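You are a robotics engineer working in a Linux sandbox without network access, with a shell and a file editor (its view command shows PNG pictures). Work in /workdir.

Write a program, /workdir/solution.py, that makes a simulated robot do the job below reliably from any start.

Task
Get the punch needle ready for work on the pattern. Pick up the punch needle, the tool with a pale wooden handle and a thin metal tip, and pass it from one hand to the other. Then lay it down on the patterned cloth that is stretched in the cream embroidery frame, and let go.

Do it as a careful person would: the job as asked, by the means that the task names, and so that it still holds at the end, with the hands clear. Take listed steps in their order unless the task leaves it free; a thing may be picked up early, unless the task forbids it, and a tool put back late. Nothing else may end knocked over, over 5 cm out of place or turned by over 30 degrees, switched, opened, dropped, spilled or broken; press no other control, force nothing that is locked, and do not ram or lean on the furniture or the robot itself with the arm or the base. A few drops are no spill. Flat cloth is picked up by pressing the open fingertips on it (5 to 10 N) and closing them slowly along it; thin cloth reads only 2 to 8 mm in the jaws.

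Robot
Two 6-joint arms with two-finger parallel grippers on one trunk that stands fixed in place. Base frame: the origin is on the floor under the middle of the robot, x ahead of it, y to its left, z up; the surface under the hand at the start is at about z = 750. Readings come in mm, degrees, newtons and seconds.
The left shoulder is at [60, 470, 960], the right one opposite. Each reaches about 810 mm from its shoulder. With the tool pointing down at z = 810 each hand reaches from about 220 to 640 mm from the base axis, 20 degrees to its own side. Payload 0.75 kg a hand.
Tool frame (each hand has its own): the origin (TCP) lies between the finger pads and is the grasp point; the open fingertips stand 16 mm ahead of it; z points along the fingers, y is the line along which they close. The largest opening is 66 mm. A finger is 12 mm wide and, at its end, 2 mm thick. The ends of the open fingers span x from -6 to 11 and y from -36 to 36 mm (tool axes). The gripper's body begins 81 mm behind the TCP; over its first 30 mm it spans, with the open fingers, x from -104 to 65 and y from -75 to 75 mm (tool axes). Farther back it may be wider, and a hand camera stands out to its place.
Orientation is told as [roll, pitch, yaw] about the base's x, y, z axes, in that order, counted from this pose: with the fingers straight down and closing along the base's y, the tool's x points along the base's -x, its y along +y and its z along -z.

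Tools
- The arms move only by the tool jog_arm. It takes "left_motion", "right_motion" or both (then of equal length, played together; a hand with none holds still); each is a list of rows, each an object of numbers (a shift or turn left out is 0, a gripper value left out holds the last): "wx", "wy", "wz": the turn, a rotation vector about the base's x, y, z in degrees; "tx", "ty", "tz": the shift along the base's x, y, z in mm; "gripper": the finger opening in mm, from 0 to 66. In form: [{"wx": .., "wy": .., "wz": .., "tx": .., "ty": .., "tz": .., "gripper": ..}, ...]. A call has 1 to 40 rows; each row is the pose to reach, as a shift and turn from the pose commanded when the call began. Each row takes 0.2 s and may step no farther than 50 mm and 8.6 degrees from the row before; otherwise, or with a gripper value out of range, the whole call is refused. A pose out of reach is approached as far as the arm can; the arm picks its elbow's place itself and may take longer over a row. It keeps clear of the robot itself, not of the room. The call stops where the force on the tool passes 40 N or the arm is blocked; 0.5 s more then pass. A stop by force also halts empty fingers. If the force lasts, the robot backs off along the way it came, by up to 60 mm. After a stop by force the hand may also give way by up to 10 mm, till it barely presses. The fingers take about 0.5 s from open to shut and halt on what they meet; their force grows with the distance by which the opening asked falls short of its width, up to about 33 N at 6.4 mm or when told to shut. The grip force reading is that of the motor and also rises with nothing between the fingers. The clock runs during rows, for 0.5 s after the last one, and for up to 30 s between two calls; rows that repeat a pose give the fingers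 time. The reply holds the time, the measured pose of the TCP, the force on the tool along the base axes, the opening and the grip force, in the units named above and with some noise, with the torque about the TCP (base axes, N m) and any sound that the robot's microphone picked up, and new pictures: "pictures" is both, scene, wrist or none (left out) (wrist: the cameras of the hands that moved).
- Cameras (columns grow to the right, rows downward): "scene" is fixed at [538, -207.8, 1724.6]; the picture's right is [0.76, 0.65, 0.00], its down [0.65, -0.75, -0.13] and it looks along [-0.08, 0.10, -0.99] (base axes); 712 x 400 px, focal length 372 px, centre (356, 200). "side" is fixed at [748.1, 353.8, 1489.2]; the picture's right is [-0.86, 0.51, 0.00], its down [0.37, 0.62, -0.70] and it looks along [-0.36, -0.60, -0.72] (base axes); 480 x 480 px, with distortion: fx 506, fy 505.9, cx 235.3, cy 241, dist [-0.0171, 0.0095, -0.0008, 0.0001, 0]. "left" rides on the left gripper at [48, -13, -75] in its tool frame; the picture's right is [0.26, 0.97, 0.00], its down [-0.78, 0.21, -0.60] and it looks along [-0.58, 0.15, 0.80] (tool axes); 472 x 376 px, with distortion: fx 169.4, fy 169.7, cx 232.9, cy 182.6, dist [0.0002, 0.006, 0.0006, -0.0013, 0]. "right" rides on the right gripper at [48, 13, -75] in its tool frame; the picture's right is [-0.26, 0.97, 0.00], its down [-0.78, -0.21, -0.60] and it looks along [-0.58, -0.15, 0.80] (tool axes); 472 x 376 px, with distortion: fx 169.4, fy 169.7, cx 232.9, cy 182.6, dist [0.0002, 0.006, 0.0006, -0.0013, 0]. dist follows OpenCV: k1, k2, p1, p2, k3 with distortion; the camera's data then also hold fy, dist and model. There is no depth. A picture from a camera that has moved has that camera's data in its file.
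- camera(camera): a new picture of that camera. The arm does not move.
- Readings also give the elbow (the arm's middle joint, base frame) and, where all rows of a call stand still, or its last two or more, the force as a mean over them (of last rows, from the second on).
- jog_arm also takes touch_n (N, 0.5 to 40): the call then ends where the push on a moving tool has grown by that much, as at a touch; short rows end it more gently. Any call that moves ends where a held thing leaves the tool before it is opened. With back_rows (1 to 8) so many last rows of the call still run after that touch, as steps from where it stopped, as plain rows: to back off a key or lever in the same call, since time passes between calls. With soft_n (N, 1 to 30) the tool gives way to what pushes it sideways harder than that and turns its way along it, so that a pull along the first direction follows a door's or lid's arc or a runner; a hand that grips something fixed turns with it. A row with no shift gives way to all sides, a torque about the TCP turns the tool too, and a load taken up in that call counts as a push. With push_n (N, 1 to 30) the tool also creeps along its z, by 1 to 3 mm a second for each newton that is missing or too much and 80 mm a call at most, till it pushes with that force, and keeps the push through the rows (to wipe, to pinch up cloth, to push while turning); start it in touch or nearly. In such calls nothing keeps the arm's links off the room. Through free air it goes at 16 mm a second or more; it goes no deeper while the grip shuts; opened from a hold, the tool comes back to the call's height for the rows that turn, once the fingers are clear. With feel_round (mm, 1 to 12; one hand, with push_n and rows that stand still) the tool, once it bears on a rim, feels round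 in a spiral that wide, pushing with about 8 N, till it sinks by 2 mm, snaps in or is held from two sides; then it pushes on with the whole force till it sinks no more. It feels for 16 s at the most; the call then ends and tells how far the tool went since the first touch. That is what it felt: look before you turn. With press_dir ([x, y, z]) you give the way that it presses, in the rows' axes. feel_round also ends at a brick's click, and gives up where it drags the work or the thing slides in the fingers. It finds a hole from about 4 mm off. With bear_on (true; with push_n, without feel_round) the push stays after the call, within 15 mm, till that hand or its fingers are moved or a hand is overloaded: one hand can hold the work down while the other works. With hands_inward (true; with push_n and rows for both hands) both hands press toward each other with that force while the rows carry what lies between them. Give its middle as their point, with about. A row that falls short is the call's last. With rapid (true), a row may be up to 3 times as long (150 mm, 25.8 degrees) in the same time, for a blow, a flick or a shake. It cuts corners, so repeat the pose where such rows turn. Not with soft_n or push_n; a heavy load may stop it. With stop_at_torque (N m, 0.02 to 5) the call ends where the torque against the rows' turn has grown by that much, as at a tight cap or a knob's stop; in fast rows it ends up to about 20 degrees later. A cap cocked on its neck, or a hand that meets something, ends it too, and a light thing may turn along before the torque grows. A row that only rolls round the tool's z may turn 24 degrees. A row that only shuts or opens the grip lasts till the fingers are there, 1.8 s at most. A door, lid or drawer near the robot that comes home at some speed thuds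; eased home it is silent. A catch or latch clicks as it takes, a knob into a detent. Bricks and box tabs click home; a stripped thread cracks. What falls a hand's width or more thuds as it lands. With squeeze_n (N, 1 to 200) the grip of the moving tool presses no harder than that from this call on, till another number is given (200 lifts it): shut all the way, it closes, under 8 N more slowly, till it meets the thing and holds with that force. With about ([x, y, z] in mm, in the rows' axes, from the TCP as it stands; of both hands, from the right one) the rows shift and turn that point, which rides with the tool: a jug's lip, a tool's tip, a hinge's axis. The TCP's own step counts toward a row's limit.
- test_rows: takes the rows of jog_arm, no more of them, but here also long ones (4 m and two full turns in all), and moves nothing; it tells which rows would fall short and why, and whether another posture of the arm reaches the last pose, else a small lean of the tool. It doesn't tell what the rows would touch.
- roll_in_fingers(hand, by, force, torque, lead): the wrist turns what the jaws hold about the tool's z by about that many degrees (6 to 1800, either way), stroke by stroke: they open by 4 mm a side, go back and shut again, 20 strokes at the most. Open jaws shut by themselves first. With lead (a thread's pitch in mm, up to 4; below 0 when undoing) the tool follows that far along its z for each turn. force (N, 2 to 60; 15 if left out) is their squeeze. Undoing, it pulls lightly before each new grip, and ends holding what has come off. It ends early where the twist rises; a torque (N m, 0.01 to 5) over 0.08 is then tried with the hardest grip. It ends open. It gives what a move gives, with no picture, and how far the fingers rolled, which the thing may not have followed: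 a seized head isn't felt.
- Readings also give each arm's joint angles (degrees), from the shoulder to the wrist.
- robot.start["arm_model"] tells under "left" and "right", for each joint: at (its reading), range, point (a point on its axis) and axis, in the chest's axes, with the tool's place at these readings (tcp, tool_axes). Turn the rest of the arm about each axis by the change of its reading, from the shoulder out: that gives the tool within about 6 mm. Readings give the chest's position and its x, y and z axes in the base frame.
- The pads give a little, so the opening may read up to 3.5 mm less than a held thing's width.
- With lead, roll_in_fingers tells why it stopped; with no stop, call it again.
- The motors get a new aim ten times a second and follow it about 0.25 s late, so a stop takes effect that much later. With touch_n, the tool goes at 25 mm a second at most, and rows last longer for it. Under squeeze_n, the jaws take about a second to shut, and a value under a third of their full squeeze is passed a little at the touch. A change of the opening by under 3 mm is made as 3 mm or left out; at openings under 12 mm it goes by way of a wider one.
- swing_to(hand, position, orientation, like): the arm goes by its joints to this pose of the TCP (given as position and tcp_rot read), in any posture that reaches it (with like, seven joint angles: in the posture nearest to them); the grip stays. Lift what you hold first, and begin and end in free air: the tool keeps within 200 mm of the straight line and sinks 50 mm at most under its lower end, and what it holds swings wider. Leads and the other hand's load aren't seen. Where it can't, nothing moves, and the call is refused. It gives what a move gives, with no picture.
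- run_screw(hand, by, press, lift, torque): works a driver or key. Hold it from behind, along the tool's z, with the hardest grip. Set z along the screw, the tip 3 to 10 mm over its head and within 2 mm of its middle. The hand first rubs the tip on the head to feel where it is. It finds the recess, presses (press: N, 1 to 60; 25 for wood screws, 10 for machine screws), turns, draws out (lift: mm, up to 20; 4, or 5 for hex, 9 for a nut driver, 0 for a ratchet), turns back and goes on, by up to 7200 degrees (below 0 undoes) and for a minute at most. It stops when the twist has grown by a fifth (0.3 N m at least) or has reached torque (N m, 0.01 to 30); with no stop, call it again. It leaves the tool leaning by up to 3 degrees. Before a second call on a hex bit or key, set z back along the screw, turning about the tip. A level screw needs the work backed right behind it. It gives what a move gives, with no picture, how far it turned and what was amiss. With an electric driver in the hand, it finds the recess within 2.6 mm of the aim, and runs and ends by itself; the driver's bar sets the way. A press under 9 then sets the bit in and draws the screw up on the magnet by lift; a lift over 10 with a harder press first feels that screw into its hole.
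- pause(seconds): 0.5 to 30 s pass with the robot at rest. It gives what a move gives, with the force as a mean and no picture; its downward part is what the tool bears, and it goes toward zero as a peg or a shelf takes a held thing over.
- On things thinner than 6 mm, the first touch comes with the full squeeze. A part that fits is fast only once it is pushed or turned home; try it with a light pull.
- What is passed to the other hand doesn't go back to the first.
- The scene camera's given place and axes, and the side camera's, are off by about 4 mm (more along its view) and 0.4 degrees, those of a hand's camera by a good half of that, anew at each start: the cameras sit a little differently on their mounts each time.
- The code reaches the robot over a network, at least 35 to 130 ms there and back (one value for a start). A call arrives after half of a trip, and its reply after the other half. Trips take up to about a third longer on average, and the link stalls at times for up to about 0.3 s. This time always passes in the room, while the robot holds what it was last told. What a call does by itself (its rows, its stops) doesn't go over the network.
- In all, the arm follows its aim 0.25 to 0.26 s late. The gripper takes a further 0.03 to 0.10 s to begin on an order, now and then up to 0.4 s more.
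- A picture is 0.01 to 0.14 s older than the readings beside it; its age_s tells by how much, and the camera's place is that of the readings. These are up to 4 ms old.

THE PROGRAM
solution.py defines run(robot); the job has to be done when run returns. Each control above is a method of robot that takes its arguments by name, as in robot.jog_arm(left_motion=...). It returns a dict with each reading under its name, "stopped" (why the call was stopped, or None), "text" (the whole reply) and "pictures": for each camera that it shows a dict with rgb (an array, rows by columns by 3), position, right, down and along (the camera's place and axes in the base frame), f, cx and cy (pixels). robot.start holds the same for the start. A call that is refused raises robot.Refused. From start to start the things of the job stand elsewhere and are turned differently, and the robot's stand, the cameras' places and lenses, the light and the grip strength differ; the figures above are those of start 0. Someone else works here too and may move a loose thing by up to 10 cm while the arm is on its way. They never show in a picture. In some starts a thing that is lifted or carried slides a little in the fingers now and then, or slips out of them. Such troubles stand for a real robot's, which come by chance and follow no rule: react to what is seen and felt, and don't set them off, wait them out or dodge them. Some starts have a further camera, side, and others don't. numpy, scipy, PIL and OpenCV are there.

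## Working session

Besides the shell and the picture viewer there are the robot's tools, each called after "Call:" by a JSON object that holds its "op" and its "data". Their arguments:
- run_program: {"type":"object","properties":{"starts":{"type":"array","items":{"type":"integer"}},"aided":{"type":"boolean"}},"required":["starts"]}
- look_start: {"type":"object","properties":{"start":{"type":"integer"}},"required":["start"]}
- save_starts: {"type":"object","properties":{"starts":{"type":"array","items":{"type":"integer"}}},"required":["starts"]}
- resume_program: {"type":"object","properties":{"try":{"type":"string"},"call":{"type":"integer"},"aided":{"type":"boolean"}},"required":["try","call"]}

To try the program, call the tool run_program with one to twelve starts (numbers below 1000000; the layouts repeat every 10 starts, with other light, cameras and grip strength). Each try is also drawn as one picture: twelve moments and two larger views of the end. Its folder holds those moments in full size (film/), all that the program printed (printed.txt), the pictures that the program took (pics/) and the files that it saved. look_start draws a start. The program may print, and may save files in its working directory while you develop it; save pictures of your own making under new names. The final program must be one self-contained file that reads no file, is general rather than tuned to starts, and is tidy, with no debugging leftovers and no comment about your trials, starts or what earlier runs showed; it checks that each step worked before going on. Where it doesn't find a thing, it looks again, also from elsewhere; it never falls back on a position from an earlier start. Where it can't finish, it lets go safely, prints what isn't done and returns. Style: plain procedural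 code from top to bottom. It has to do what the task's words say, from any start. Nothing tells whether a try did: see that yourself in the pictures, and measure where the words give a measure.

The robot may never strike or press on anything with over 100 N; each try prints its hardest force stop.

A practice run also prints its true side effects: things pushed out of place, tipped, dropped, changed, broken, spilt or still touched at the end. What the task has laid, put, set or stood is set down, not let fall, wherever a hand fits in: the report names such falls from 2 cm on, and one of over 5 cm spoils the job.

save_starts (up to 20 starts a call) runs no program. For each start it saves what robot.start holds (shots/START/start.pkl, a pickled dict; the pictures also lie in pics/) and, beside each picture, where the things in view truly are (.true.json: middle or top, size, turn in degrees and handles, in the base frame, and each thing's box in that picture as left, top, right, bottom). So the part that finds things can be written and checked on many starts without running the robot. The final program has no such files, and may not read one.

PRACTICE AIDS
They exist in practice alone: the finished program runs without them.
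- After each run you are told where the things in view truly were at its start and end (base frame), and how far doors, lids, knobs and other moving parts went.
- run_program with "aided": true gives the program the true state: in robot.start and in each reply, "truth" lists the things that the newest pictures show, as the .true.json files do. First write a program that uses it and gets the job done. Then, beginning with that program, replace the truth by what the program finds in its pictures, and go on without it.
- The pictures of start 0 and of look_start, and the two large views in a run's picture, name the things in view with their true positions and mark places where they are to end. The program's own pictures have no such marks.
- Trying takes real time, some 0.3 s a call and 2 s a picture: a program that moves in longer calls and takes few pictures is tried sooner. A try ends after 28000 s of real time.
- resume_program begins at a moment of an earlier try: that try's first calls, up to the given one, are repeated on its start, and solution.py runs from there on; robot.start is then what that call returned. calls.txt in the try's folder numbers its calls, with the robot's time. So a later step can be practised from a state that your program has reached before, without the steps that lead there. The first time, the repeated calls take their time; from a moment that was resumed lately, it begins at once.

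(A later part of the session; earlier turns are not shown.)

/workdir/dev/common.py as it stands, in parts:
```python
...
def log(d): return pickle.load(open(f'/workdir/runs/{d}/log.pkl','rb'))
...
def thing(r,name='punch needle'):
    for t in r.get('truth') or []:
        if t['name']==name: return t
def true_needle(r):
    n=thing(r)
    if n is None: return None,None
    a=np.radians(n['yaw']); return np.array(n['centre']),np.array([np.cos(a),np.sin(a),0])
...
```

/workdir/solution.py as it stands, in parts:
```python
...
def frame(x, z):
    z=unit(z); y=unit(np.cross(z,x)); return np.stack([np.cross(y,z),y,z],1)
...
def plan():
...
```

View /tmp/s.png

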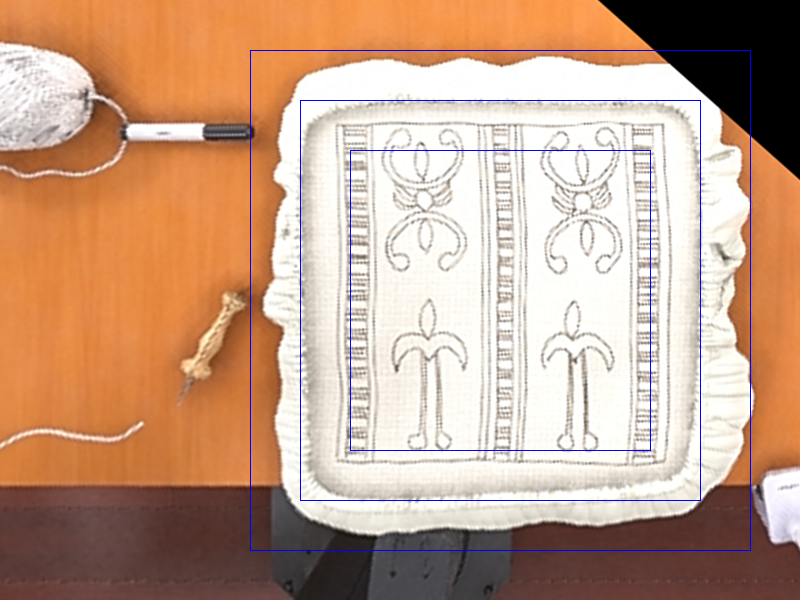

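```bash
cd /workdir/dev; cat > main.py <<'EOF'
"""Pick up the punch needle, pass it to the other hand and lay it on the framed cloth.

Lengths are in mm in the base frame. A needle pose is (middle of the handle, direction of the
metal tip); a hand pose is (TCP, matrix whose columns are the tool's axes). The dict `now` always
holds the robot's latest readings.
"""
import itertools

import cv2
import numpy as np
from scipy.spatial.transform import Rotation

UP = np.array([0.0, 0.0, 1.0])
TABLE_Z = 750.0
CLOTH_Z = TABLE_Z + 60
RIM_Z = TABLE_Z + 75
CLUTTER_Z = TABLE_Z + 100
CARRY_Z = RIM_Z + 50
CLEAR_Z = TABLE_Z + 240
FRAME_HALF, CLOTH_HALF, PATTERN_HALF = 235.0, 190.0, 150.0
PLAN_CORNERS = np.array([(150, -800), (1000, 800)])
MAP_CELL = 6

# The turned handle: (distance from its middle toward the metal tip, radius).
HANDLE = np.array([
    (-45, 11.5), (-43.5, 12.2), (-38, 12.1), (-35, 10), (-32, 7.5), (-28, 6.3), (-23, 6),
    (-17, 6.2), (-10, 7), (-3, 8.3), (4, 9.8), (10, 10.3), (15, 9.8), (20, 8.5), (25, 7.5),
    (29, 7.6), (32, 8.8), (35, 11.5), (37, 14.3), (39, 15), (41.5, 14.8), (43, 12),
    (43.5, 7.2), (49, 6.3), (50.5, 4)])
NEEDLE_ENDS = np.array([-54.0, 85.0])
NECK = 22.0            # a neck lies this far to each side of the middle: one for each hand
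LYING_HEIGHT = 14.0

SHOULDERS = {"left": np.array([60.0, 470.0, 960.0]), "right": np.array([60.0, -470.0, 960.0])}
ARM_LINK, HAND_LENGTH = 303.0, 200.0
PINCH = np.array([2.0, 0.0, 4.0])    # where the handle's axis belongs in the jaws (tool axes)
OPEN = 52


# ---------------------------------------------------------------- geometry

def unit(v):
    v = np.asarray(v, float)
    return v / np.maximum(np.linalg.norm(v, axis=-1, keepdims=True), 1e-9)


def at_height(point, z):
    return np.array([point[0], point[1], z], float)


def level(direction):
    return unit(at_height(direction, 0))


def heading(degrees):
    return np.array([np.cos(np.radians(degrees)), np.sin(np.radians(degrees)), 0])


def hand_pose(now, hand):
    turn = Rotation.from_euler("xyz", now[hand + "_tcp_rot"], degrees=True).as_matrix()
    return np.array(now[hand + "_position"], float), turn @ np.diag([-1.0, 1.0, -1.0])


def tool_axes(ahead, fingers):
    """Axes of a hand that closes across a rod along `ahead`, its camera looking that way."""
    closing = unit(np.cross(ahead, fingers))
    return np.column_stack([np.cross(closing, fingers), closing, fingers])


def leaning_axes(ahead, pitch, roll):
    """tool_axes with the fingers rolled about the rod from downward, then pitched ahead."""
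    below = unit(np.cross(ahead, np.cross(ahead, UP)))
    rolled = Rotation.from_rotvec(roll * ahead, degrees=True).apply(below)
    return tool_axes(ahead, np.cos(np.radians(pitch)) * rolled + np.sin(np.radians(pitch)) * ahead)


def pinch_pose(point, axes, gap=0.0):
    """The hand pose that has point in its jaws, or that stands gap short of it."""
    return point - axes @ (PINCH + [0, 0, gap]), axes


def ahead_along(axis, axes):
    """That one of the needle's two directions which leads away from the hand's camera."""
    return -axis if axis @ axes[:, 0] > 0 else axis


def into_hand(needle, pose):
    return (needle[0] - pose[0]) @ pose[1], needle[1] @ pose[1]


def out_of_hand(held, pose):
    return pose[0] + pose[1] @ held[0], pose[1] @ held[1]


def arm_posture(hand, pose):
    """How far the wrist is from the shoulder, and its bend and twist in degrees."""
    position, axes = pose
    wrist = position - HAND_LENGTH * axes[:, 2] - SHOULDERS[hand]
    stretch, outward = np.linalg.norm(wrist), level(wrist)
    slope = np.arcsin(wrist[2] / stretch) - np.arccos(min(stretch / (2 * ARM_LINK), 1))
    bend = np.arccos(np.clip(axes[:, 2] @ (np.cos(slope) * outward + np.sin(slope) * UP), -1, 1))
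    sideways = np.cross(UP, outward)
    twist = np.arctan2(-axes[:, 0] @ sideways, axes[:, 1] @ sideways)
    return stretch, np.degrees(bend), np.degrees(twist)


# ---------------------------------------------------------------- seeing

def project(picture, points):
    """Pixel columns and rows of points; far outside the picture if not in front of the lens."""
    axes = np.array([picture["right"], picture["down"], picture["along"]], float)
    seen = (points - np.asarray(picture["position"], float)) @ axes.T
    depth = np.maximum(seen[..., 2], 1e-3)
    x, y = np.clip(seen[..., 0] / depth, -3, 3), np.clip(seen[..., 1] / depth, -3, 3)
    if picture.get("dist") is not None:
        k1, k2, p1, p2, k3 = picture["dist"]
        r2 = x * x + y * y
        gain = 1 + r2 * (k1 + r2 * (k2 + r2 * k3))
        x, y = (x * gain + 2 * p1 * x * y + p2 * (r2 + 2 * x * x),
                y * gain + 2 * p2 * x * y + p1 * (r2 + 2 * y * y))
    return (picture["cx"] + picture["f"] * x - 0.5,
            picture["cy"] + picture.get("fy", picture["f"]) * y - 0.5)


def sample(picture, layers, points):
    """Values of image layers at a two-dimensional array of points, zero outside the picture."""
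    columns, rows = project(picture, points)
    return cv2.remap(layers, columns.astype(np.float32), rows.astype(np.float32), cv2.INTER_LINEAR)


def colour_layers(picture):
    """Per pixel, 0 to 1: is it wood, is it lit (not the black robot), is it pale like the cloth.

    The ratio of red to blue puts the wood between the cloth and the orange table in light and
    shade alike. Both ends are measured in the picture, which removes its colour cast.
    """
    rgb = cv2.GaussianBlur(np.asarray(picture["rgb"], np.float32), (0, 0), 0.7)
    red, green, blue = np.moveaxis(rgb, -1, 0)
    warmth = np.log((red + 8) / (blue + 8))
    light = red / max(np.percentile(red, 90), 1)
    orange = warmth[(light > 0.4) & (warmth > 0.9) & (green > 1.4 * blue)]
    white = warmth[(light > 0.6) & (warmth < 0.5)]
    cloth = np.median(white) if white.size > 5000 else 0.1
    table = np.median(orange) if orange.size > 5000 else cloth + 1.1
    if white.size <= 5000:
        cloth = table - 1.1
    tone = (warmth - cloth) / (table - cloth)
    lit = np.interp(light, [0.3, 0.42], [0, 1])
    wood = np.interp(tone, [0.03, 0.38, 0.5, 1.1], [0, 1, 1, 0]) * lit
    pale = (tone < 0.25) & (light > 0.55)
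    return np.dstack([wood, lit, pale]).astype(np.float32)


def handle_outline(middle, axis, eye):
    """The handle's silhouette and its outward normals, in the plane of the axis that faces eye."""
    along = (eye - middle) @ axis
    away = max(np.linalg.norm(np.cross(eye - middle, axis)), 30)
    station = np.linspace(HANDLE[0, 0], HANDLE[-1, 0], 190)[:, None]
    radius = np.interp(station, *HANDLE.T)
    angle = np.linspace(0, np.pi, 41)
    spread = away / (away - radius * np.cos(angle))
    s, w = (along + (station - along) * spread).ravel(), (radius * np.sin(angle) * spread).ravel()
    half = np.zeros(121)
    np.maximum.at(half, np.rint(120 * (s - s.min()) / np.ptp(s)).astype(int), w)
    s = np.r_[s.min(), np.linspace(s.min(), s.max(), 121), s.max()]
    w = np.r_[0, half, 0]
    length = np.r_[0, np.cumsum(np.hypot(np.diff(s), np.diff(w)))]
    marks = np.linspace(1.5, length[-1] - 1.5, 40)
    before, at, after = (np.c_[np.interp(marks + d, length, s), np.interp(marks + d, length, w)]
                         for d in (-1.5, 0, 1.5))
    normal = unit(after - before)[:, ::-1] * [-1, 1]
    return np.r_[at, at[::-1] * [1, -1]], np.r_[normal, normal[::-1] * [1, -1]]


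def outline_match(picture, layers, middles, axes, margin):
    """For each pose, the evidence that wood ends at its silhouette: 1 if it does all round.

    Stretches of the silhouette count by their length in the picture, hidden ones neither way.
    """
    eye = np.asarray(picture["position"], float)
    points, normals = handle_outline(middles.mean(0), unit(axes.mean(0)), eye)
    pixel = np.linalg.norm(middles.mean(0) - eye) / picture["f"]
    plane = np.stack([axes, unit(np.cross(axes, eye - middles))], 1)
    length = np.hypot(*np.gradient(project(picture, middles[:, None] + points @ plane), axis=2))
    length = np.clip(length, 1e-3, 8 / pixel)
    evidence = 0
    for reach in (max(margin / 2, 0.8 * pixel), max(margin, 1.6 * pixel)):
        inner, outer = (sample(picture, layers, middles[:, None] + (points + d * normals) @ plane)
                        for d in (-min(reach, 5), reach))
        step = np.tanh(2.5 * (inner[..., 0] - outer[..., 0]))
        evidence = evidence + (step - 0.25) / 1.5 * inner[..., 1] * outer[..., 1]
    return (evidence * length).sum(1) / length.sum(1).mean()


def fit_needle(picture, layers, guesses, shifts, turns):
    """The best (match, needle pose) found by a narrowing random search around each guess.

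    The rows of shifts (mm) and turns (rotation vectors, degrees) span a guess's uncertainty.
    """
    random = np.random.default_rng(0)
    free = len(shifts) + len(turns)
    fits = []
    for middle, axis in guesses:
        mean, spread = np.zeros(free), np.eye(free)
        for margin in np.geomspace(7, 1.5, 16):
            draws = random.multivariate_normal(mean, spread, 1200 if margin > 6 else 300)
            middles = middle + draws[:, :len(shifts)] @ shifts
            axes = Rotation.from_rotvec(draws[:, len(shifts):] @ turns, degrees=True).apply(axis)
            match = outline_match(picture, layers, middles, axes, margin)
            match -= 0.004 * (draws ** 2).sum(1)
            best = np.argsort(-match)[:30]
            steps = draws[best] - mean
            mean, spread = draws[best].mean(0), 0.25 * spread + 0.75 * steps.T @ steps / len(best)
        fits.append((match.max(), (middles[best].mean(0), unit(axes[best].mean(0)))))
    return max(fits, key=lambda fit: fit[0])


def plan_places(cell, z):
    """A level grid of points over the workplace."""
    (x0, y0), (x1, y1) = PLAN_CORNERS
    x, y = np.mgrid[x0:x1:cell, y0:y1:cell]
    return np.dstack([x, y, np.full(x.shape, float(z))])


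def from_frame_middle(offsets, side):
    """Half the side of the smallest square, turned like the frame, that holds each offset."""
    return np.maximum(np.abs(offsets @ side), np.abs(offsets @ np.cross(UP, side)))


def map_workplace(pictures):
    """The big pale square's middle and turn, with a map of heights; None if it isn't seen."""
    places = plan_places(MAP_CELL, CLOTH_Z - 10)
    views = [sample(picture, colour_layers(picture), places) for picture in pictures]
    pale = np.clip(sum(2 * view[..., 2] - view[..., 1] for view in views), -1, 1)
    offsets = places[:121, :121] - places[60, 60]
    sides = [heading(degrees) for degrees in range(-45, 45, 3)]
    squares = [from_frame_middle(offsets, side) < FRAME_HALF for side in sides]
    responses = np.array([cv2.filter2D(pale, -1, square / square.sum(),
                                       borderType=cv2.BORDER_CONSTANT) for square in squares])
    best = responses.max((1, 2)).argmax()
    if responses.max() < 0.45:
        return None
    middle = at_height(places[responses[best] > responses.max() - 0.01].mean(0), CLOTH_Z)
    distance = from_frame_middle(places - middle, sides[best])
    clutter = cv2.morphologyEx(np.uint8(pale > 0.5), cv2.MORPH_OPEN, np.ones((5, 5)))
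    heights = np.select([distance < CLOTH_HALF, distance < FRAME_HALF + 5,
                         (clutter > 0) & (distance > FRAME_HALF + 40)],
                        [CLOTH_Z, RIM_Z, CLUTTER_Z], TABLE_Z)
    return {"cloth": middle, "side": sides[best], "heights": heights}


def height_under(workplace, points):
    heights = workplace["heights"]
    cells = np.rint((points[..., :2] - PLAN_CORNERS[0]) / MAP_CELL).astype(int)
    cells = np.clip(cells, 0, np.array(heights.shape) - 1)
    return heights[cells[..., 0], cells[..., 1]]


def search_needle(picture, workplace):
    """The best (match, needle pose) anywhere on the table or in the frame."""
    cell = 3
    layers = colour_layers(picture)
    axes = [heading(degrees) for degrees in range(0, 180, 10)]
    fits = [(0, None)]
    for surface_z in (TABLE_Z, CLOTH_Z):
        places = plan_places(cell, surface_z + LYING_HEIGHT)
        wood = sample(picture, layers, places)[..., 0]
        offsets = places[:41, :41] - places[20, 20]
        responses = []
        for axis in axes:
            s, w = np.abs(offsets @ axis), np.abs(offsets @ np.cross(UP, axis))
            core, flanks = (s < 45) & (w < 7), (s < 50) & (w > 14) & (w < 22)
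            responses.append(cv2.filter2D(wood, -1, core / core.sum() - flanks / flanks.sum()))
        response, axis_at = np.max(responses, 0), np.argmax(responses, 0)
        framed = from_frame_middle(places - workplace["cloth"], workplace["side"]) < FRAME_HALF
        response[framed != (surface_z == CLOTH_Z)] = 0
        for _ in range(4):
            peak = np.unravel_index(response.argmax(), response.shape)
            if response[peak] < 0.3:
                break
            guesses = [(places[peak], way * axes[axis_at[peak]]) for way in (1, -1)]
            fits.append(fit_needle(picture, layers, guesses, np.diag([8, 8, 4]), [8 * UP]))
            response[np.linalg.norm(places - places[peak], axis=-1) < 50] = 0
    return max(fits, key=lambda fit: fit[0])


def photograph(robot, camera):
    return robot.camera(camera=camera)["pictures"][camera]


def fixed_cameras(robot):
    return [camera for camera in ("scene", "side") if camera in robot.start["pictures"]]


def see_near(robot, hand, guesses, millimetres, degrees):
    """(match, needle pose) from a new picture of this hand's camera."""
    picture = photograph(robot, hand)
    across = level(np.cross(UP, guesses[0][1]))
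    turns = degrees * np.array([across, np.cross(guesses[0][1], across)])
    return fit_needle(picture, colour_layers(picture), guesses, millimetres * np.eye(3), turns)


def see_in_hand(robot, now, hand, held):
    """The needle's pose in the tool's axes, measured anew because it may have slid."""
    picture = photograph(robot, hand)
    pose = hand_pose(now, hand)
    x, y, z = pose[1].T
    between_jaws = out_of_hand((held[0] * [1, 0, 1], unit(held[1] * [1, 0, 1])), pose)
    match, needle = fit_needle(picture, colour_layers(picture), [between_jaws] * 4,
                               [7 * x, 2 * y, 5 * z], [8 * y, 2 * z])
    return into_hand(needle if match > 0.2 else between_jaws, pose)


# ---------------------------------------------------------------- moving

def jog(robot, now, rows, **options):
    """Play rows, given per hand; tells whether they ran to their end."""
    now.update(robot.jog_arm(**{hand + "_motion": rows[hand] for hand in rows}, **options))
    return not now["stopped"]


def move(robot, now, goals, pace=35, opening=None):
    """Take hands smoothly to their goal poses, by at most pace mm a row.

    The way is measured from where they are read to be, which makes up for the joints' sag.
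    """
    ways = {}
    for hand, (position, axes) in goals.items():
        here, turned = hand_pose(now, hand)
        turn = Rotation.from_matrix(axes @ turned.T).as_rotvec(degrees=True)
        ways[hand] = np.r_[position - here, turn]
    steps = max(max(np.linalg.norm(way[:3]) / pace, np.linalg.norm(way[3:]) / 8)
                for way in ways.values())
    time = np.linspace(0, 1, int(np.clip(np.ceil(1.5 * steps), 2, 38)) + 1)[1:]
    shares = np.r_[time * time * (3 - 2 * time), 1, 1]
    jaws = {} if opening is None else {"gripper": opening}
    keys = ("tx", "ty", "tz", "wx", "wy", "wz")
    return jog(robot, now, {hand: [dict(zip(keys, (share * way).tolist()), **jaws)
                                   for share in shares] for hand, way in ways.items()})


def settle(robot, now, goals, within, pace=35, opening=None):
    """move, repeated for the hands that friction leaves short; tells whether all arrived."""
    for _ in range(4):
        if not move(robot, now, goals, pace, opening):
            return False
        goals = {hand: goal for hand, goal in goals.items()
                 if np.linalg.norm(goal[0] - hand_pose(now, hand)[0]) > within}
        if not goals:
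            return True
        pace = min(pace, 12)
    return all(np.linalg.norm(goal[0] - hand_pose(now, hand)[0]) < 2 * within + 3
               for hand, goal in goals.items())


def travel(robot, now, hand, goal, opening=None):
    """Go to a distant pose, by way of the untwisted wrist where the turn is a large one."""
    here = hand_pose(now, hand)
    if abs(arm_posture(hand, goal)[2] - arm_posture(hand, here)[2]) > 140:
        between = (here[0] + goal[0]) / 2
        between[2] = max(here[0][2], goal[0][2])
        untwisted = leaning_axes(level(between - SHOULDERS[hand]), 20, 0)
        if not move(robot, now, {hand: (between, untwisted)}, opening=opening):
            return False
    return settle(robot, now, {hand: goal}, 15, opening=opening)


def withdraw(robot, now, hand, distance):
    """Draw the hand back along its fingers."""
    position, axes = hand_pose(now, hand)
    return settle(robot, now, {hand: (position - distance * axes[:, 2], axes)}, 25, pace=20)


def set_jaws(robot, now, hand, opening, rows=4):
    """Open or shut the jaws gradually."""
    widths = np.clip(np.linspace(now[hand + "_gripper_width"], opening, rows + 1)[1:], 0, 66)
    jog(robot, now, {hand: [{"gripper": width} for width in widths.tolist() + [opening] * 2]})


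def holds(now, hand):
    return 4 < now[hand + "_gripper_width"] < 33 and now[hand + "_grasp_force"] > 5


def lower(robot, now, hand, goal, opening=None):
    """Go down in small steps till a surface bears the hand, as it should at about goal.

    Joint friction reads as an upward force too, so the higher the hand still is, the larger
    the rise that counts as a touch.
    """
    friction = max(now[hand + "_force"][2], 4.5)
    for _ in range(25):
        height = hand_pose(now, hand)[0][2] - goal[0][2]
        force = now[hand + "_force"][2]
        if force - friction > min(2 + 0.5 * height, 8) or height < -8:
            return True
        if height > 10 and force < friction + 1.5:
            friction = max(friction, force)
        step = np.clip(height - 12, 3.5, 10)
        if not move(robot, now, {hand: (goal[0] + (height - step) * UP, goal[1])}, 6, opening):
            return False
    return False


def rest_pose(hand, swing=25):
    """A pose high up in front of the hand's shoulder, swung inward by so many degrees."""
    outward = heading(-swing * np.sign(SHOULDERS[hand][1]))
    return at_height(SHOULDERS[hand] + 370 * outward, CLEAR_Z + 40), leaning_axes(heading(0), 0, 0)


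# ---------------------------------------------------------------- the steps of the job

def find_workplace(robot, now):
    """Map the workplace; if the frame is hidden, swing the arms aside and look again."""
    for swing in (None, 25, 45):
        if swing:
            move(robot, now, {hand: rest_pose(hand, swing) for hand in SHOULDERS})
        cameras = fixed_cameras(robot) + (list(SHOULDERS) if swing else [])
        workplace = map_workplace([photograph(robot, camera) for camera in cameras])
        if workplace:
            return workplace
    return None


def find_needle(robot, now, hand, workplace):
    """Look for the lying needle with one camera after another, then from other arm poses."""
    fits = []
    for swing in (None, 25, 45):
        if swing:
            for arm in SHOULDERS:
                travel(robot, now, arm, rest_pose(arm, swing), OPEN)
        for camera in fixed_cameras(robot) + [hand]:
            fits.append(search_needle(photograph(robot, camera), workplace))
            if fits[-1][0] > 0.68:
                return fits[-1][1]
    match, needle = max(fits, key=lambda fit: fit[0])
    return needle if match > 0.4 else None


def plan_grip(hand, needle, workplace):
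    """Tool axes for taking the nearer neck: as upright as reach and the things around allow."""
    corners = np.array([(x, way * y, z) for way in (1, -1) for x, y, z in (
        (0, 40, -10), (-15, 58, -35), (15, 58, -35), (-35, 75, -81), (35, 75, -81),
        (-104, 30, -81), (65, 30, -81))])
    plans = []
    for way, pitch, roll in itertools.product((1, -1), range(-15, 46, 5), range(-45, 46, 5)):
        ahead = way * level(needle[1])
        pose = pinch_pose(needle[0] - NECK * ahead, leaning_axes(ahead, pitch, roll))
        stretch, bend, twist = arm_posture(hand, pose)
        points = pose[0] + corners @ pose[1].T
        room = np.min(points[:, 2] - height_under(workplace, points))
        strains = [roll / 22, pitch / 30, twist / 130, max(abs(twist) - 135, 0) / 5,
                   max(stretch - 530, 0) / 22, max(25 - bend, 0) / 8, max(15 - room, 0) / 7]
        plans.append((np.sum(np.square(strains)), pose[1]))
    return min(plans, key=lambda plan: plan[0])[1]


def pick_up(robot, now, hand, needle, workplace):
    """Close in on the needle by sight, grip and lift it. Returns its pose in the hand, or None."""
    def neck_pose(gap):
        ahead = ahead_along(needle[1], axes)
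        return pinch_pose(needle[0] - NECK * ahead, tool_axes(ahead, axes[:, 2]), gap)

    axes = plan_grip(hand, needle, workplace)
    if not travel(robot, now, hand, neck_pose(105), OPEN):
        return None
    for gap in (55, 25, None):
        guesses = [needle, needle] + [(needle[0], -needle[1])] * (gap == 55)
        match, needle = see_near(robot, hand, guesses, 10 if gap == 55 else 6, 6)
        if match < 0.3:
            return None
        if gap and not settle(robot, now, {hand: neck_pose(gap)}, gap / 5, pace=14):
            return None
    goal = neck_pose(3)
    if not lower(robot, now, hand, goal, opening=38):
        return None
    held = into_hand(needle, hand_pose(now, hand))
    set_jaws(robot, now, hand, 0)
    if not holds(now, hand):
        return None
    position, axes = hand_pose(now, hand)
    settle(robot, now, {hand: (at_height(position, CARRY_Z), axes)}, 25, pace=20)
    return see_in_hand(robot, now, hand, held) if holds(now, hand) else None


def pass_over(robot, now, giver, taker, held, workplace):
    """Offer the free neck between the arms and take it with the other hand.

    The giver opens only once the taker holds. Returns the needle's pose in the taker, or None.
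    """
    side = np.sign(SHOULDERS[giver][1])
    pitch = np.degrees(np.arcsin(ahead_along(held[1], np.eye(3))[2]))
    ahead = heading(-side * pitch / 2)
    meeting = np.array([np.clip(workplace["cloth"][0] - 115, 380, 490), 10 * side, CARRY_Z])
    offering, taking = leaning_axes(ahead, pitch, -75 * side), leaning_axes(ahead, 0, 45 * side)
    if not (travel(robot, now, giver, (meeting - offering @ held[0], offering))
            and holds(now, giver)):
        return None
    held = see_in_hand(robot, now, giver, held)
    needle = out_of_hand(held, hand_pose(now, giver))
    gripped_at = (PINCH - held[0]) @ ahead_along(held[1], np.eye(3))
    station = max(NECK, gripped_at + 34)

    def neck_pose(gap):
        free_end = ahead_along(needle[1], taking)
        return pinch_pose(needle[0] + station * free_end, tool_axes(free_end, taking[:, 2]), gap)

    if not travel(robot, now, taker, neck_pose(80), OPEN):
        return None
    for gap, doubt in ((45, 13), (0, 5)):
        match, needle = see_near(robot, taker, [needle] * 4, doubt, 7)
        if match < 0.2 or not holds(now, giver):
            return None
        if not settle(robot, now, {taker: neck_pose(gap)}, 3 + gap / 10, pace=12):
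            return None
    held = into_hand(needle, hand_pose(now, taker))
    set_jaws(robot, now, taker, 0)
    if not (holds(now, taker) and holds(now, giver)):
        return None
    set_jaws(robot, now, giver, 66)
    withdraw(robot, now, giver, 90)
    return held


def lay_down(robot, now, hand, held, spot, workplace):
    """Set the needle down level with its middle over spot and let go; False if it got lost."""
    def resting_pose():
        pitch = np.degrees(np.arcsin(ahead_along(held[1], np.eye(3))[2]))
        axes = leaning_axes(heading(0), pitch, 0)
        centre = held[0] + NEEDLE_ENDS.mean() * held[1]
        position = at_height(spot, height_under(workplace, spot) + LYING_HEIGHT) - axes @ centre
        too_far = np.clip(arm_posture(hand, (position, axes))[0] - 530, 0, 55)
        return position - too_far * level(position - SHOULDERS[hand]), axes

    position, axes = resting_pose()
    travel(robot, now, hand, (at_height(position, CARRY_Z), axes))
    if not holds(now, hand):
        return False
    held = see_in_hand(robot, now, hand, held)
    position, axes = resting_pose()
    settle(robot, now, {hand: (position + 28 * UP, axes)}, 20, pace=12)
    if not (holds(now, hand) and lower(robot, now, hand, (position, axes)) and holds(now, hand)):
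        return False
    set_jaws(robot, now, hand, 42, rows=6)
    withdraw(robot, now, hand, 130)
    return True


def lies_on_pattern(needle, workplace):
    ends = needle[0] + NEEDLE_ENDS[:, None] * needle[1]
    return from_frame_middle(ends - workplace["cloth"], workplace["side"]).max() < PATTERN_HALF


def back_off(robot, now, hand):
    """Open an empty hand and take it out of the way."""
    set_jaws(robot, now, hand, 45)
    if hand_pose(now, hand)[0][2] < CLEAR_Z - 50:
        withdraw(robot, now, hand, 110)


def run(robot):
    now = dict(robot.start)
    workplace = find_workplace(robot, now)
    if workplace is None:
        print("Not done: the embroidery frame was not found, so the needle was left alone.")
        return
    taker, giver = sorted(SHOULDERS, key=lambda h: np.linalg.norm(SHOULDERS[h] - workplace["cloth"]))
    move(robot, now, {taker: rest_pose(taker)})

    hand = giver
    for _ in range(8):
        needle = find_needle(robot, now, hand, workplace)
        if needle is None:
            break
        held = pick_up(robot, now, hand, needle, workplace)
        if held is None:
            print("The needle was not picked up; looking again.")
            back_off(robot, now, hand)
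            continue

        if hand == giver:
            for _ in range(3):
                taken = pass_over(robot, now, giver, taker, held, workplace)
                if taken:
                    break
                back_off(robot, now, taker)
                if not holds(now, giver):
                    break
            if taken is None:
                print("The needle was not passed; starting over.")
                travel(robot, now, taker, rest_pose(taker))
                if not (holds(now, giver) and lay_down(robot, now, giver, held, needle[0], workplace)):
                    back_off(robot, now, giver)
                continue
            hand, held = taker, taken

        workplace = map_workplace([photograph(robot, c) for c in fixed_cameras(robot)]) or workplace
        laid = lay_down(robot, now, taker, held, workplace["cloth"], workplace)
        if not laid:
            back_off(robot, now, taker)
        move(robot, now, {arm: rest_pose(arm) for arm in SHOULDERS})
        if laid:
            needle = find_needle(robot, now, taker, workplace)
            if needle and lies_on_pattern(needle, workplace):
                print("Done: the needle was passed from hand to hand and lies on the pattern.")
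                return
    print("Not done")
EOF
cat > recorder.py <<'EOF'


# ---- development recorder ----
import pickle as _pickle, sys as _sys
_run = run
_LOG = []
def _where():
    f = _sys._getframe(2); names = []
    while f and f.f_code.co_name != 'run':
        if f.f_code.co_name not in ('jog', 'photograph', 'g', '<listcomp>'): names.append(f.f_code.co_name)
        f = f.f_back
    return '/'.join(names[::-1])
class _Rec:
    def __init__(s, r):
        s._r = r; s.start = r.start; s.Refused = r.Refused; _LOG.append(('start', {}, r.start))
    def __getattr__(s, n):
        f = getattr(s._r, n)
        def g(**k):
            o = f(**k); o['tag'] = _where(); _LOG.append((n, k, o)); return o
        return g
def _trace(name):
    f = globals()[name]
    def g(*a, **k):
        o = f(*a, **k); _LOG.append(('note', name, {'out': o, 'args': [x for x in a if not isinstance(x, (dict, _Rec))]})); return o
    globals()[name] = g
for _n in ('see_near', 'see_in_hand', 'search_needle', 'lower', 'plan_grip'):
    _trace(_n)
def run(robot):
    r = _Rec(robot)
    try:
        _run(r)
    finally:
        _pickle.dump(_LOG, open('log.pkl', 'wb'))
EOF
cat > show.py <<'EOF'
from common import *
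import sys
L=log(sys.argv[1]); a=int(sys.argv[2]) if len(sys.argv)>2 else 0; b=int(sys.argv[3]) if len(sys.argv)>3 else 9999
call=-1
for n,k,r in L:
    if n!='note': call+=1
    if not a<=call<=b: continue
    if n=='note':
        o=r['out']
        if k in('see_near','search_needle'): print('      ',k,'%.2f'%o[0],*( (o[1][0],'yaw %.0f pitch %.0f'%(np.degrees(np.arctan2(o[1][1][1],o[1][1][0])),np.degrees(np.arcsin(o[1][1][2])))) if o[1] else ()))
        elif k=='see_in_hand': print('      ',k,*((o[0],np.degrees(np.arcsin(o[1]))) if o else (None,)))
        elif k=='plan_grip': print('      ',k,'z',o if o is None else (o[:,2]*100).round())
        else: print('      ',k,o)
        continue
    s=f"{call} {r.get('tag')} "
    if n=='camera': s+=k['camera']
    for h in('left','right'):
        if h+'_motion' in k: s+=f"t{r['time']} {h[0].upper()} {np.array(r[h+'_position']).round().astype(int)} F{np.array(r[h+'_force'])} w{r[h+'_gripper_width']} "
    t=thing(r)
    if t: s+=f" true {(true_needle(r)[0]-15*true_needle(r)[1]).round().astype(int)} {t['yaw']:.0f}"
    if r.get('stopped'): s+=' STOP '+r['stopped'][:150]
    print(s)
EOF
cat > summ.py <<'EOF'
from common import *
import sys
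for d in sorted(glob.glob(f'/workdir/runs/{sys.argv[1]}_*'),key=lambda d:int(d.split('start')[1])):
    d=os.path.basename(d); L=log(d); s=''; last=None; F=0
    for n,k,r in L:
        if n=='note':
            o=r['out']
            if k=='search_needle': s+=' S%.2f'%o[0]
            if k=='see_near': s+=' %s%.2f'%(r['args'][0][0],o[0])
            if k=='see_in_hand' and o:
                ah=-o[1]*np.sign(o[1][0]); st=(np.array([2,0,4])-o[0])@ah; dz=o[0][2]+ah[2]*(2-o[0][0])/ah[0]
                s+=' H(%.0f,z%.0f,p%.0f,w%.0f)'%(st,dz,np.degrees(np.arcsin(ah[2])),last[r['args'][0]+'_gripper_width'])
            if k=='lower':
                h,goal=r['args'][:2]; t=thing(last); s+=' low(%s%.0f,F%.0f%s)'%('' if o else 'FAIL ',last[h+'_position'][2]-goal[0][2],last[h+'_force'][2],',%d'%t['centre'][2] if t else '')
        elif 'left_force' in r:
            last=r; F=max(F,*[np.linalg.norm(r[h+'_force']) for h in('left','right')])
            if r['stopped']: s+=' STOP[%s t%s: %s]'%(r['tag'],r['time'],r['stopped'][15:70])
    print(d[4:],'t%.0f F%.0f'%(last['time'],F),s,'|',' '.join(l[:28] for l in open(f'/workdir/runs/{d}/printed.txt').read().splitlines()))
EOF
cd ..; cat dev/main.py dev/recorder.py > solution.py
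```

```text
(no output)
```

Call:
{"op": "run_program", "data": {"starts": [20,21,28,34], "aided": true}}

```text
start 20: the program ran to its end; ended at 80 s after 48 calls; force stops 0; side effects: none; picture: runs/005_start20/film.png
truly, at the start (base frame, mm): punch needle middle [496.0, 45.0, 764.0], turned 151.0 degrees; stretched cloth top [553.0, -264.0, 810.0], turned -90.0 degrees; embroidery frame middle [555.0, -270.0, 787.0], turned -90.0 degrees
truly, at the end (base frame, mm): punch needle middle [518.0, -288.0, 824.0], turned 178.0 degrees; stretched cloth top [553.0, -264.0, 810.0], turned -90.0 degrees; embroidery frame middle [555.0, -270.0, 787.0], turned -90.0 degrees; pen pot middle [440.0, 475.0, 799.0], turned -90.0 degrees; white yarn middle [556.0, 263.0, 753.0]; dial middle [580.0, 475.0, 798.0], turned to 0.0 degrees (shut 0.0, open 355.0); kitchen timer middle [580.0, 475.0, 767.0], turned -70.0 degrees; yarn skein middle [755.0, 255.0, 798.0], turned -90.0 degrees
truly, parts that move: dial turns from 0 (shut) to 355 (open) degrees: 0 at the start, 0 to 0 on the way, 0 at the end
Done: the needle was passed from hand to hand and lies on the pattern.

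start 21: the program ran to its end; ended at 82 s after 50 calls; force stops 0; side effects: none; picture: runs/005_start21/film.png
truly, at the start (base frame, mm): punch needle middle [530.0, 60.0, 764.0], turned -46.0 degrees; stretched cloth top [553.0, -314.0, 810.0], turned -90.0 degrees; embroidery frame middle [555.0, -320.0, 787.0], turned -90.0 degrees; white yarn middle [556.0, 213.0, 753.0]; pen pot middle [440.0, 425.0, 799.0], turned -90.0 degrees; marker pen middle [720.0, 19.0, 759.0], turned -90.0 degrees; dial middle [580.0, 425.0, 798.0], turned to 0.0 degrees (shut 0.0, open 355.0)
truly, at the end (base frame, mm): punch needle middle [548.0, -318.0, 824.0], turned -3.0 degrees; stretched cloth top [553.0, -314.0, 810.0], turned -90.0 degrees; pen pot middle [440.0, 425.0, 799.0], turned -90.0 degrees; embroidery frame middle [555.0, -321.0, 787.0], turned -90.0 degrees; dial middle [580.0, 425.0, 798.0], turned to 0.0 degrees (shut 0.0, open 355.0); white yarn middle [556.0, 213.0, 753.0]; kitchen timer middle [580.0, 425.0, 767.0], turned -70.0 degrees; yarn skein middle [755.0, 205.0, 798.0], turned -90.0 degrees
truly, parts that move: dial turns from 0 (shut) to 355 (open) degrees: 0 at the start, 0 to 0 on the way, 0 at the end
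Done: the needle was passed from hand to hand and lies on the pattern.

start 28: the program ran to its end; ended at 90 s after 52 calls; force stops 0; side effects: none; picture: runs/005_start28/film.png
truly, at the start (base frame, mm): punch needle middle [544.0, 135.0, 764.0], turned 92.0 degrees; stretched cloth top [603.0, -264.0, 810.0], turned -90.0 degrees; embroidery frame middle [605.0, -270.0, 787.0], turned -90.0 degrees; white yarn middle [606.0, 263.0, 753.0]
truly, at the end (base frame, mm): punch needle middle [553.0, -288.0, 824.0], turned -176.0 degrees; stretched cloth top [603.0, -264.0, 810.0], turned -90.0 degrees; pen pot middle [490.0, 475.0, 799.0], turned -90.0 degrees; embroidery frame middle [605.0, -270.0, 787.0], turned -90.0 degrees; white yarn middle [606.0, 263.0, 753.0]; dial middle [630.0, 475.0, 798.0], turned to 0.0 degrees (shut 0.0, open 355.0); kitchen timer middle [630.0, 475.0, 767.0], turned -70.0 degrees
truly, parts that move: dial turns from 0 (shut) to 355 (open) degrees: 0 at the start, 0 to 0 on the way, 0 at the end
Done: the needle was passed from hand to hand and lies on the pattern.

start 34: the program ran to its end; ended at 87 s after 52 calls; force stops 0; side effects: none; picture: runs/005_start34/film.png
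truly, at the start (base frame, mm): punch needle middle [395.0, 64.0, 764.0], turned 114.0 degrees; stretched cloth top [553.0, -264.0, 810.0], turned -90.0 degrees; white yarn middle [556.0, 263.0, 753.0]; embroidery frame middle [555.0, -271.0, 787.0], turned -90.0 degrees; pen pot middle [440.0, 475.0, 799.0], turned -90.0 degrees; marker pen middle [720.0, 69.0, 759.0], turned -90.0 degrees; yarn skein middle [755.0, 255.0, 798.0], turned -90.0 degrees; dial middle [580.0, 475.0, 798.0], turned to 0.0 degrees (shut 0.0, open 355.0); kitchen timer middle [580.0, 475.0, 767.0], turned -70.0 degrees
truly, at the end (base frame, mm): punch needle middle [519.0, -285.0, 824.0], turned -177.0 degrees; stretched cloth top [553.0, -264.0, 810.0], turned -90.0 degrees; embroidery frame middle [555.0, -270.0, 787.0], turned -90.0 degrees; white yarn middle [556.0, 263.0, 753.0]; yarn skein middle [755.0, 255.0, 798.0], turned -90.0 degrees
truly, parts that move: dial turns from 0 (shut) to 355 (open) degrees: 0 at the start, 0 to 0 on the way, 0 at the end
Done: the needle was passed from hand to hand and lies on the pattern.
```

```bash
cd /workdir/dev; python3 summ.py 005; python3 show.py 005_start28 | cut -c1-150
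```

```text
start20 t80 F24  S0.87 l0.74 l0.64 l0.54 low(-0,F7,764) H(-19,z3,p24,w17) H(-20,z8,p22,w17) r0.44 r0.50 H(23,z7,p1,w12) low(-5,F8,820) S0.79 | Done: the needle was passed 
start21 t82 F23  S0.92 l0.71 l0.67 l0.64 low(-3,F10,764) H(-20,z2,p12,w11) H(-21,z5,p10,w11) r0.52 r0.50 H(22,z4,p1,w16) low(-5,F7,821) S0.82 | Done: the needle was passed 
start28 t90 F25  S0.88 l0.64 l0.50 l0.43 low(2,F12,764) H(-22,z5,p15,w16) H(-15,z-2,p29,w16) r0.54 r0.51 H(20,z4,p7,w10) low(-4,F5,825) S0.83 | Done: the needle was passed 
start34 t86 F26  S0.75 l0.80 l0.78 l0.80 low(-7,F11,764) H(-24,z5,p-2,w15) H(-22,z4,p-1,w15) r0.57 r0.57 H(23,z3,p1,w12) low(-4,F8,818) S0.84 | Done: the needle was passed 
0 None  true [545 120 764] 92
1 find_workplace scene true [545 120 764] 92
2 find_workplace side true [545 120 764] 92
3 move t3.1 R [ 397 -311 1026] F[13.8  7.1  2.9] w66.0  true [545 120 764] 92
4 find_needle scene true [545 120 764] 92
       search_needle 0.88 [541.8 120.3 766.6] yaw 92 pitch 0
       plan_grip z [ 18. -17. -97.]
5 pick_up/travel/settle/move t10.6 L [517 160 875] F[-13.8   8.8   1.8] w52.0  true [545 120 764] 92
6 pick_up/see_near left true [545 120 764] 92
       see_near 0.64 [542.9 133.1 761.1] yaw 90 pitch 6
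7 pick_up/settle/move t13.6 L [535 161 823] F[ 1.5 -1.2  5.5] w52.0  true [545 120 764] 92
8 pick_up/see_near left true [545 120 764] 92
       see_near 0.50 [544.8 128.2 759.3] yaw 90 pitch 5
9 pick_up/settle/move t15.8 L [538 157 785] F[-16.3  11.1   3.7] w52.0  true [545 120 764] 92
10 pick_up/settle/move t17.1 L [540 154 788] F[-10.3   6.1   2.7] w52.0  true [545 120 764] 92
11 pick_up/see_near left true [545 120 764] 92
       see_near 0.43 [547.3 123.6 757. ] yaw 90 pitch 4
12 pick_up/lower/move t19.3 L [547 143 780] F[-20.   14.1   3.2] w38.0  true [545 120 764] 92
13 pick_up/lower/move t20.6 L [548 143 780] F[ 3.4 -2.5  4.5] w38.0  true [545 120 764] 92
14 pick_up/lower/move t22.0 L [546 144 778] F[ 3.4 -2.7  4.6] w38.0  true [545 120 764] 92
15 pick_up/lower/move t23.4 L [546 144 774] F[ 4.1 -3.5  5.5] w38.0  true [545 120 764] 92
16 pick_up/lower/move t24.8 L [546 144 770] F[-1.6  0.4  4.5] w38.0  true [545 120 764] 92
17 pick_up/lower/move t26.1 L [545 145 768] F[ 2.6 -2.3  7. ] w38.0  true [545 120 764] 92
18 pick_up/lower/move t27.5 L [546 145 768] F[-9.6  6.  11.6] w38.4  true [545 120 764] 92
       lower True
19 pick_up/set_jaws t29.5 L [546 145 766] F[-1.3  0.9  7. ] w16.0  true [548 119 764] 92
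20 pick_up/settle/move t32.3 L [541 148 843] F[-2.8  1.8 -9.4] w16.0  true [541 122 841] 91
21 pick_up/settle/move t34.2 L [549 145 874] F[ 2.3 -1.7 -7.2] w16.0  true [548 118 873] 91
22 pick_up/see_in_hand left true [548 118 873] 91
       see_in_hand [-19.3   3.2  10.7] [ 74.9   0.  -15.1]
23 pass_over/travel/settle/move t40.4 L [473  16 887] F[ 14.9 -10.9  -8.1] w16.0  true [501  22 881] -180
24 pass_over/see_in_hand left true [501  22 881] -180
       see_in_hand [-14.    0.7   6.6] [ 60.9   1.9 -29. ]
25 pass_over/travel/settle/move t44.9 R [500 -58 942] F[-8.4 -7.3  1.3] w52.0  true [500  22 881] -180
26 pass_over/see_near right true [500  22 881] -180
       see_near 0.54 [505.3  22.8 885.2] yaw 178 pitch 5
27 pass_over/settle/move t48.5 R [525 -12 917] F[-17.3 -12.5   0.4] w52.0  true [500  22 882] -180
28 pass_over/see_near right true [500  22 882] -180
       see_near 0.51 [505.2  24.1 885.1] yaw 178 pitch 6
29 pass_over/settle/move t51.6 R [530  19 885] F[-16.4 -14.    1.7] w52.0  true [500  22 883] -180
30 pass_over/set_jaws t53.6 R [528  21 884] F[-19.5 -13.8   1. ] w10.0  true [501  23 883] 180
31 pass_over/set_jaws t55.6 L [472  16 890] F[ 8.9 -4.6 -6.1] w65.6  true [502  23 883] -180
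32 pass_over/withdraw/settle/move t57.9 L [458  96 923] F[13.7 -9.  -7.7] w65.6  true [502  23 882] -180
33  scene true [502  23 882] -180
34  side true [502  23 882] -180
35 lay_down/travel/settle/move t62.0 R [ 590 -288  858] F[22.1  8.4  0.4] w9.6  true [ 567 -289  859] -175
36 lay_down/travel/settle/move t63.6 R [ 591 -292  874] F[6.8 2.1 0.2] w9.6  true [ 569 -292  874] -175
37 lay_down/see_in_hand right true [ 569 -292  874] -175
       see_in_hand [21.7 -0.5  2. ] [83.3 -0.2 -6.7]
38 lay_down/settle/move t66.1 R [ 591 -289  874] F[9.5 2.7 2.6] w9.2  true [ 568 -289  873] -175
39 lay_down/lower/move t67.7 R [ 588 -287  868] F[-20.7  -8.2  -1.4] w9.2  true [ 566 -287  868] -176
40 lay_down/lower/move t69.2 R [ 588 -287  860] F[-3.9 -1.5  4.5] w8.8  true [ 566 -287  861] -176
41 lay_down/lower/move t70.8 R [ 590 -287  851] F[0.8 1.3 4.5] w8.8  true [ 567 -287  852] -176
42 lay_down/lower/move t72.4 R [ 588 -288  840] F[-3.1 -0.5  3.7] w8.8  true [ 566 -288  841] -176
43 lay_down/lower/move t73.8 R [ 588 -288  836] F[5.2 1.3 4.3] w8.8  true [ 566 -288  837] -175
44 lay_down/lower/move t75.1 R [ 589 -288  835] F[2.9 1.1 5.1] w8.8  true [ 567 -288  835] -175
45 lay_down/lower/move t76.5 R [ 588 -288  831] F[3.3 1.3 5.7] w8.8  true [ 566 -288  831] -175
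46 lay_down/lower/move t77.9 R [ 588 -289  826] F[-13.7  -5.1   1.6] w8.8  true [ 566 -289  826] -176
47 lay_down/lower/move t79.3 R [ 589 -288  824] F[-2.2 -0.3  5.4] w8.8  true [ 567 -288  825] -175
       lower True
48 lay_down/set_jaws t81.9 R [ 590 -289  824] F[ 0.9 -1.   4.6] w42.0  true [ 568 -287  821] -176
49 lay_down/withdraw/settle/move t84.8 R [ 575 -290  926] F[ 1.   0.1 -7.7] w42.0  true [ 568 -287  824] -176
50 lay_down/withdraw/settle/move t86.6 R [ 575 -288  957] F[11.7  3.7 -4. ] w42.0  true [ 568 -287  824] -176
51 move t90.4 L [ 397  314 1030] F[ 0.  -0.2 -8.9] w65.6 t90.4 R [ 398 -311 1045] F[14.4  5.6  2.1] w42.0  true [ 568 -287  824] -176
52 find_needle scene true [ 568 -287  824] -176
       search_needle 0.83 [ 564.6 -285.2  825.1] yaw -175 pitch 0
```

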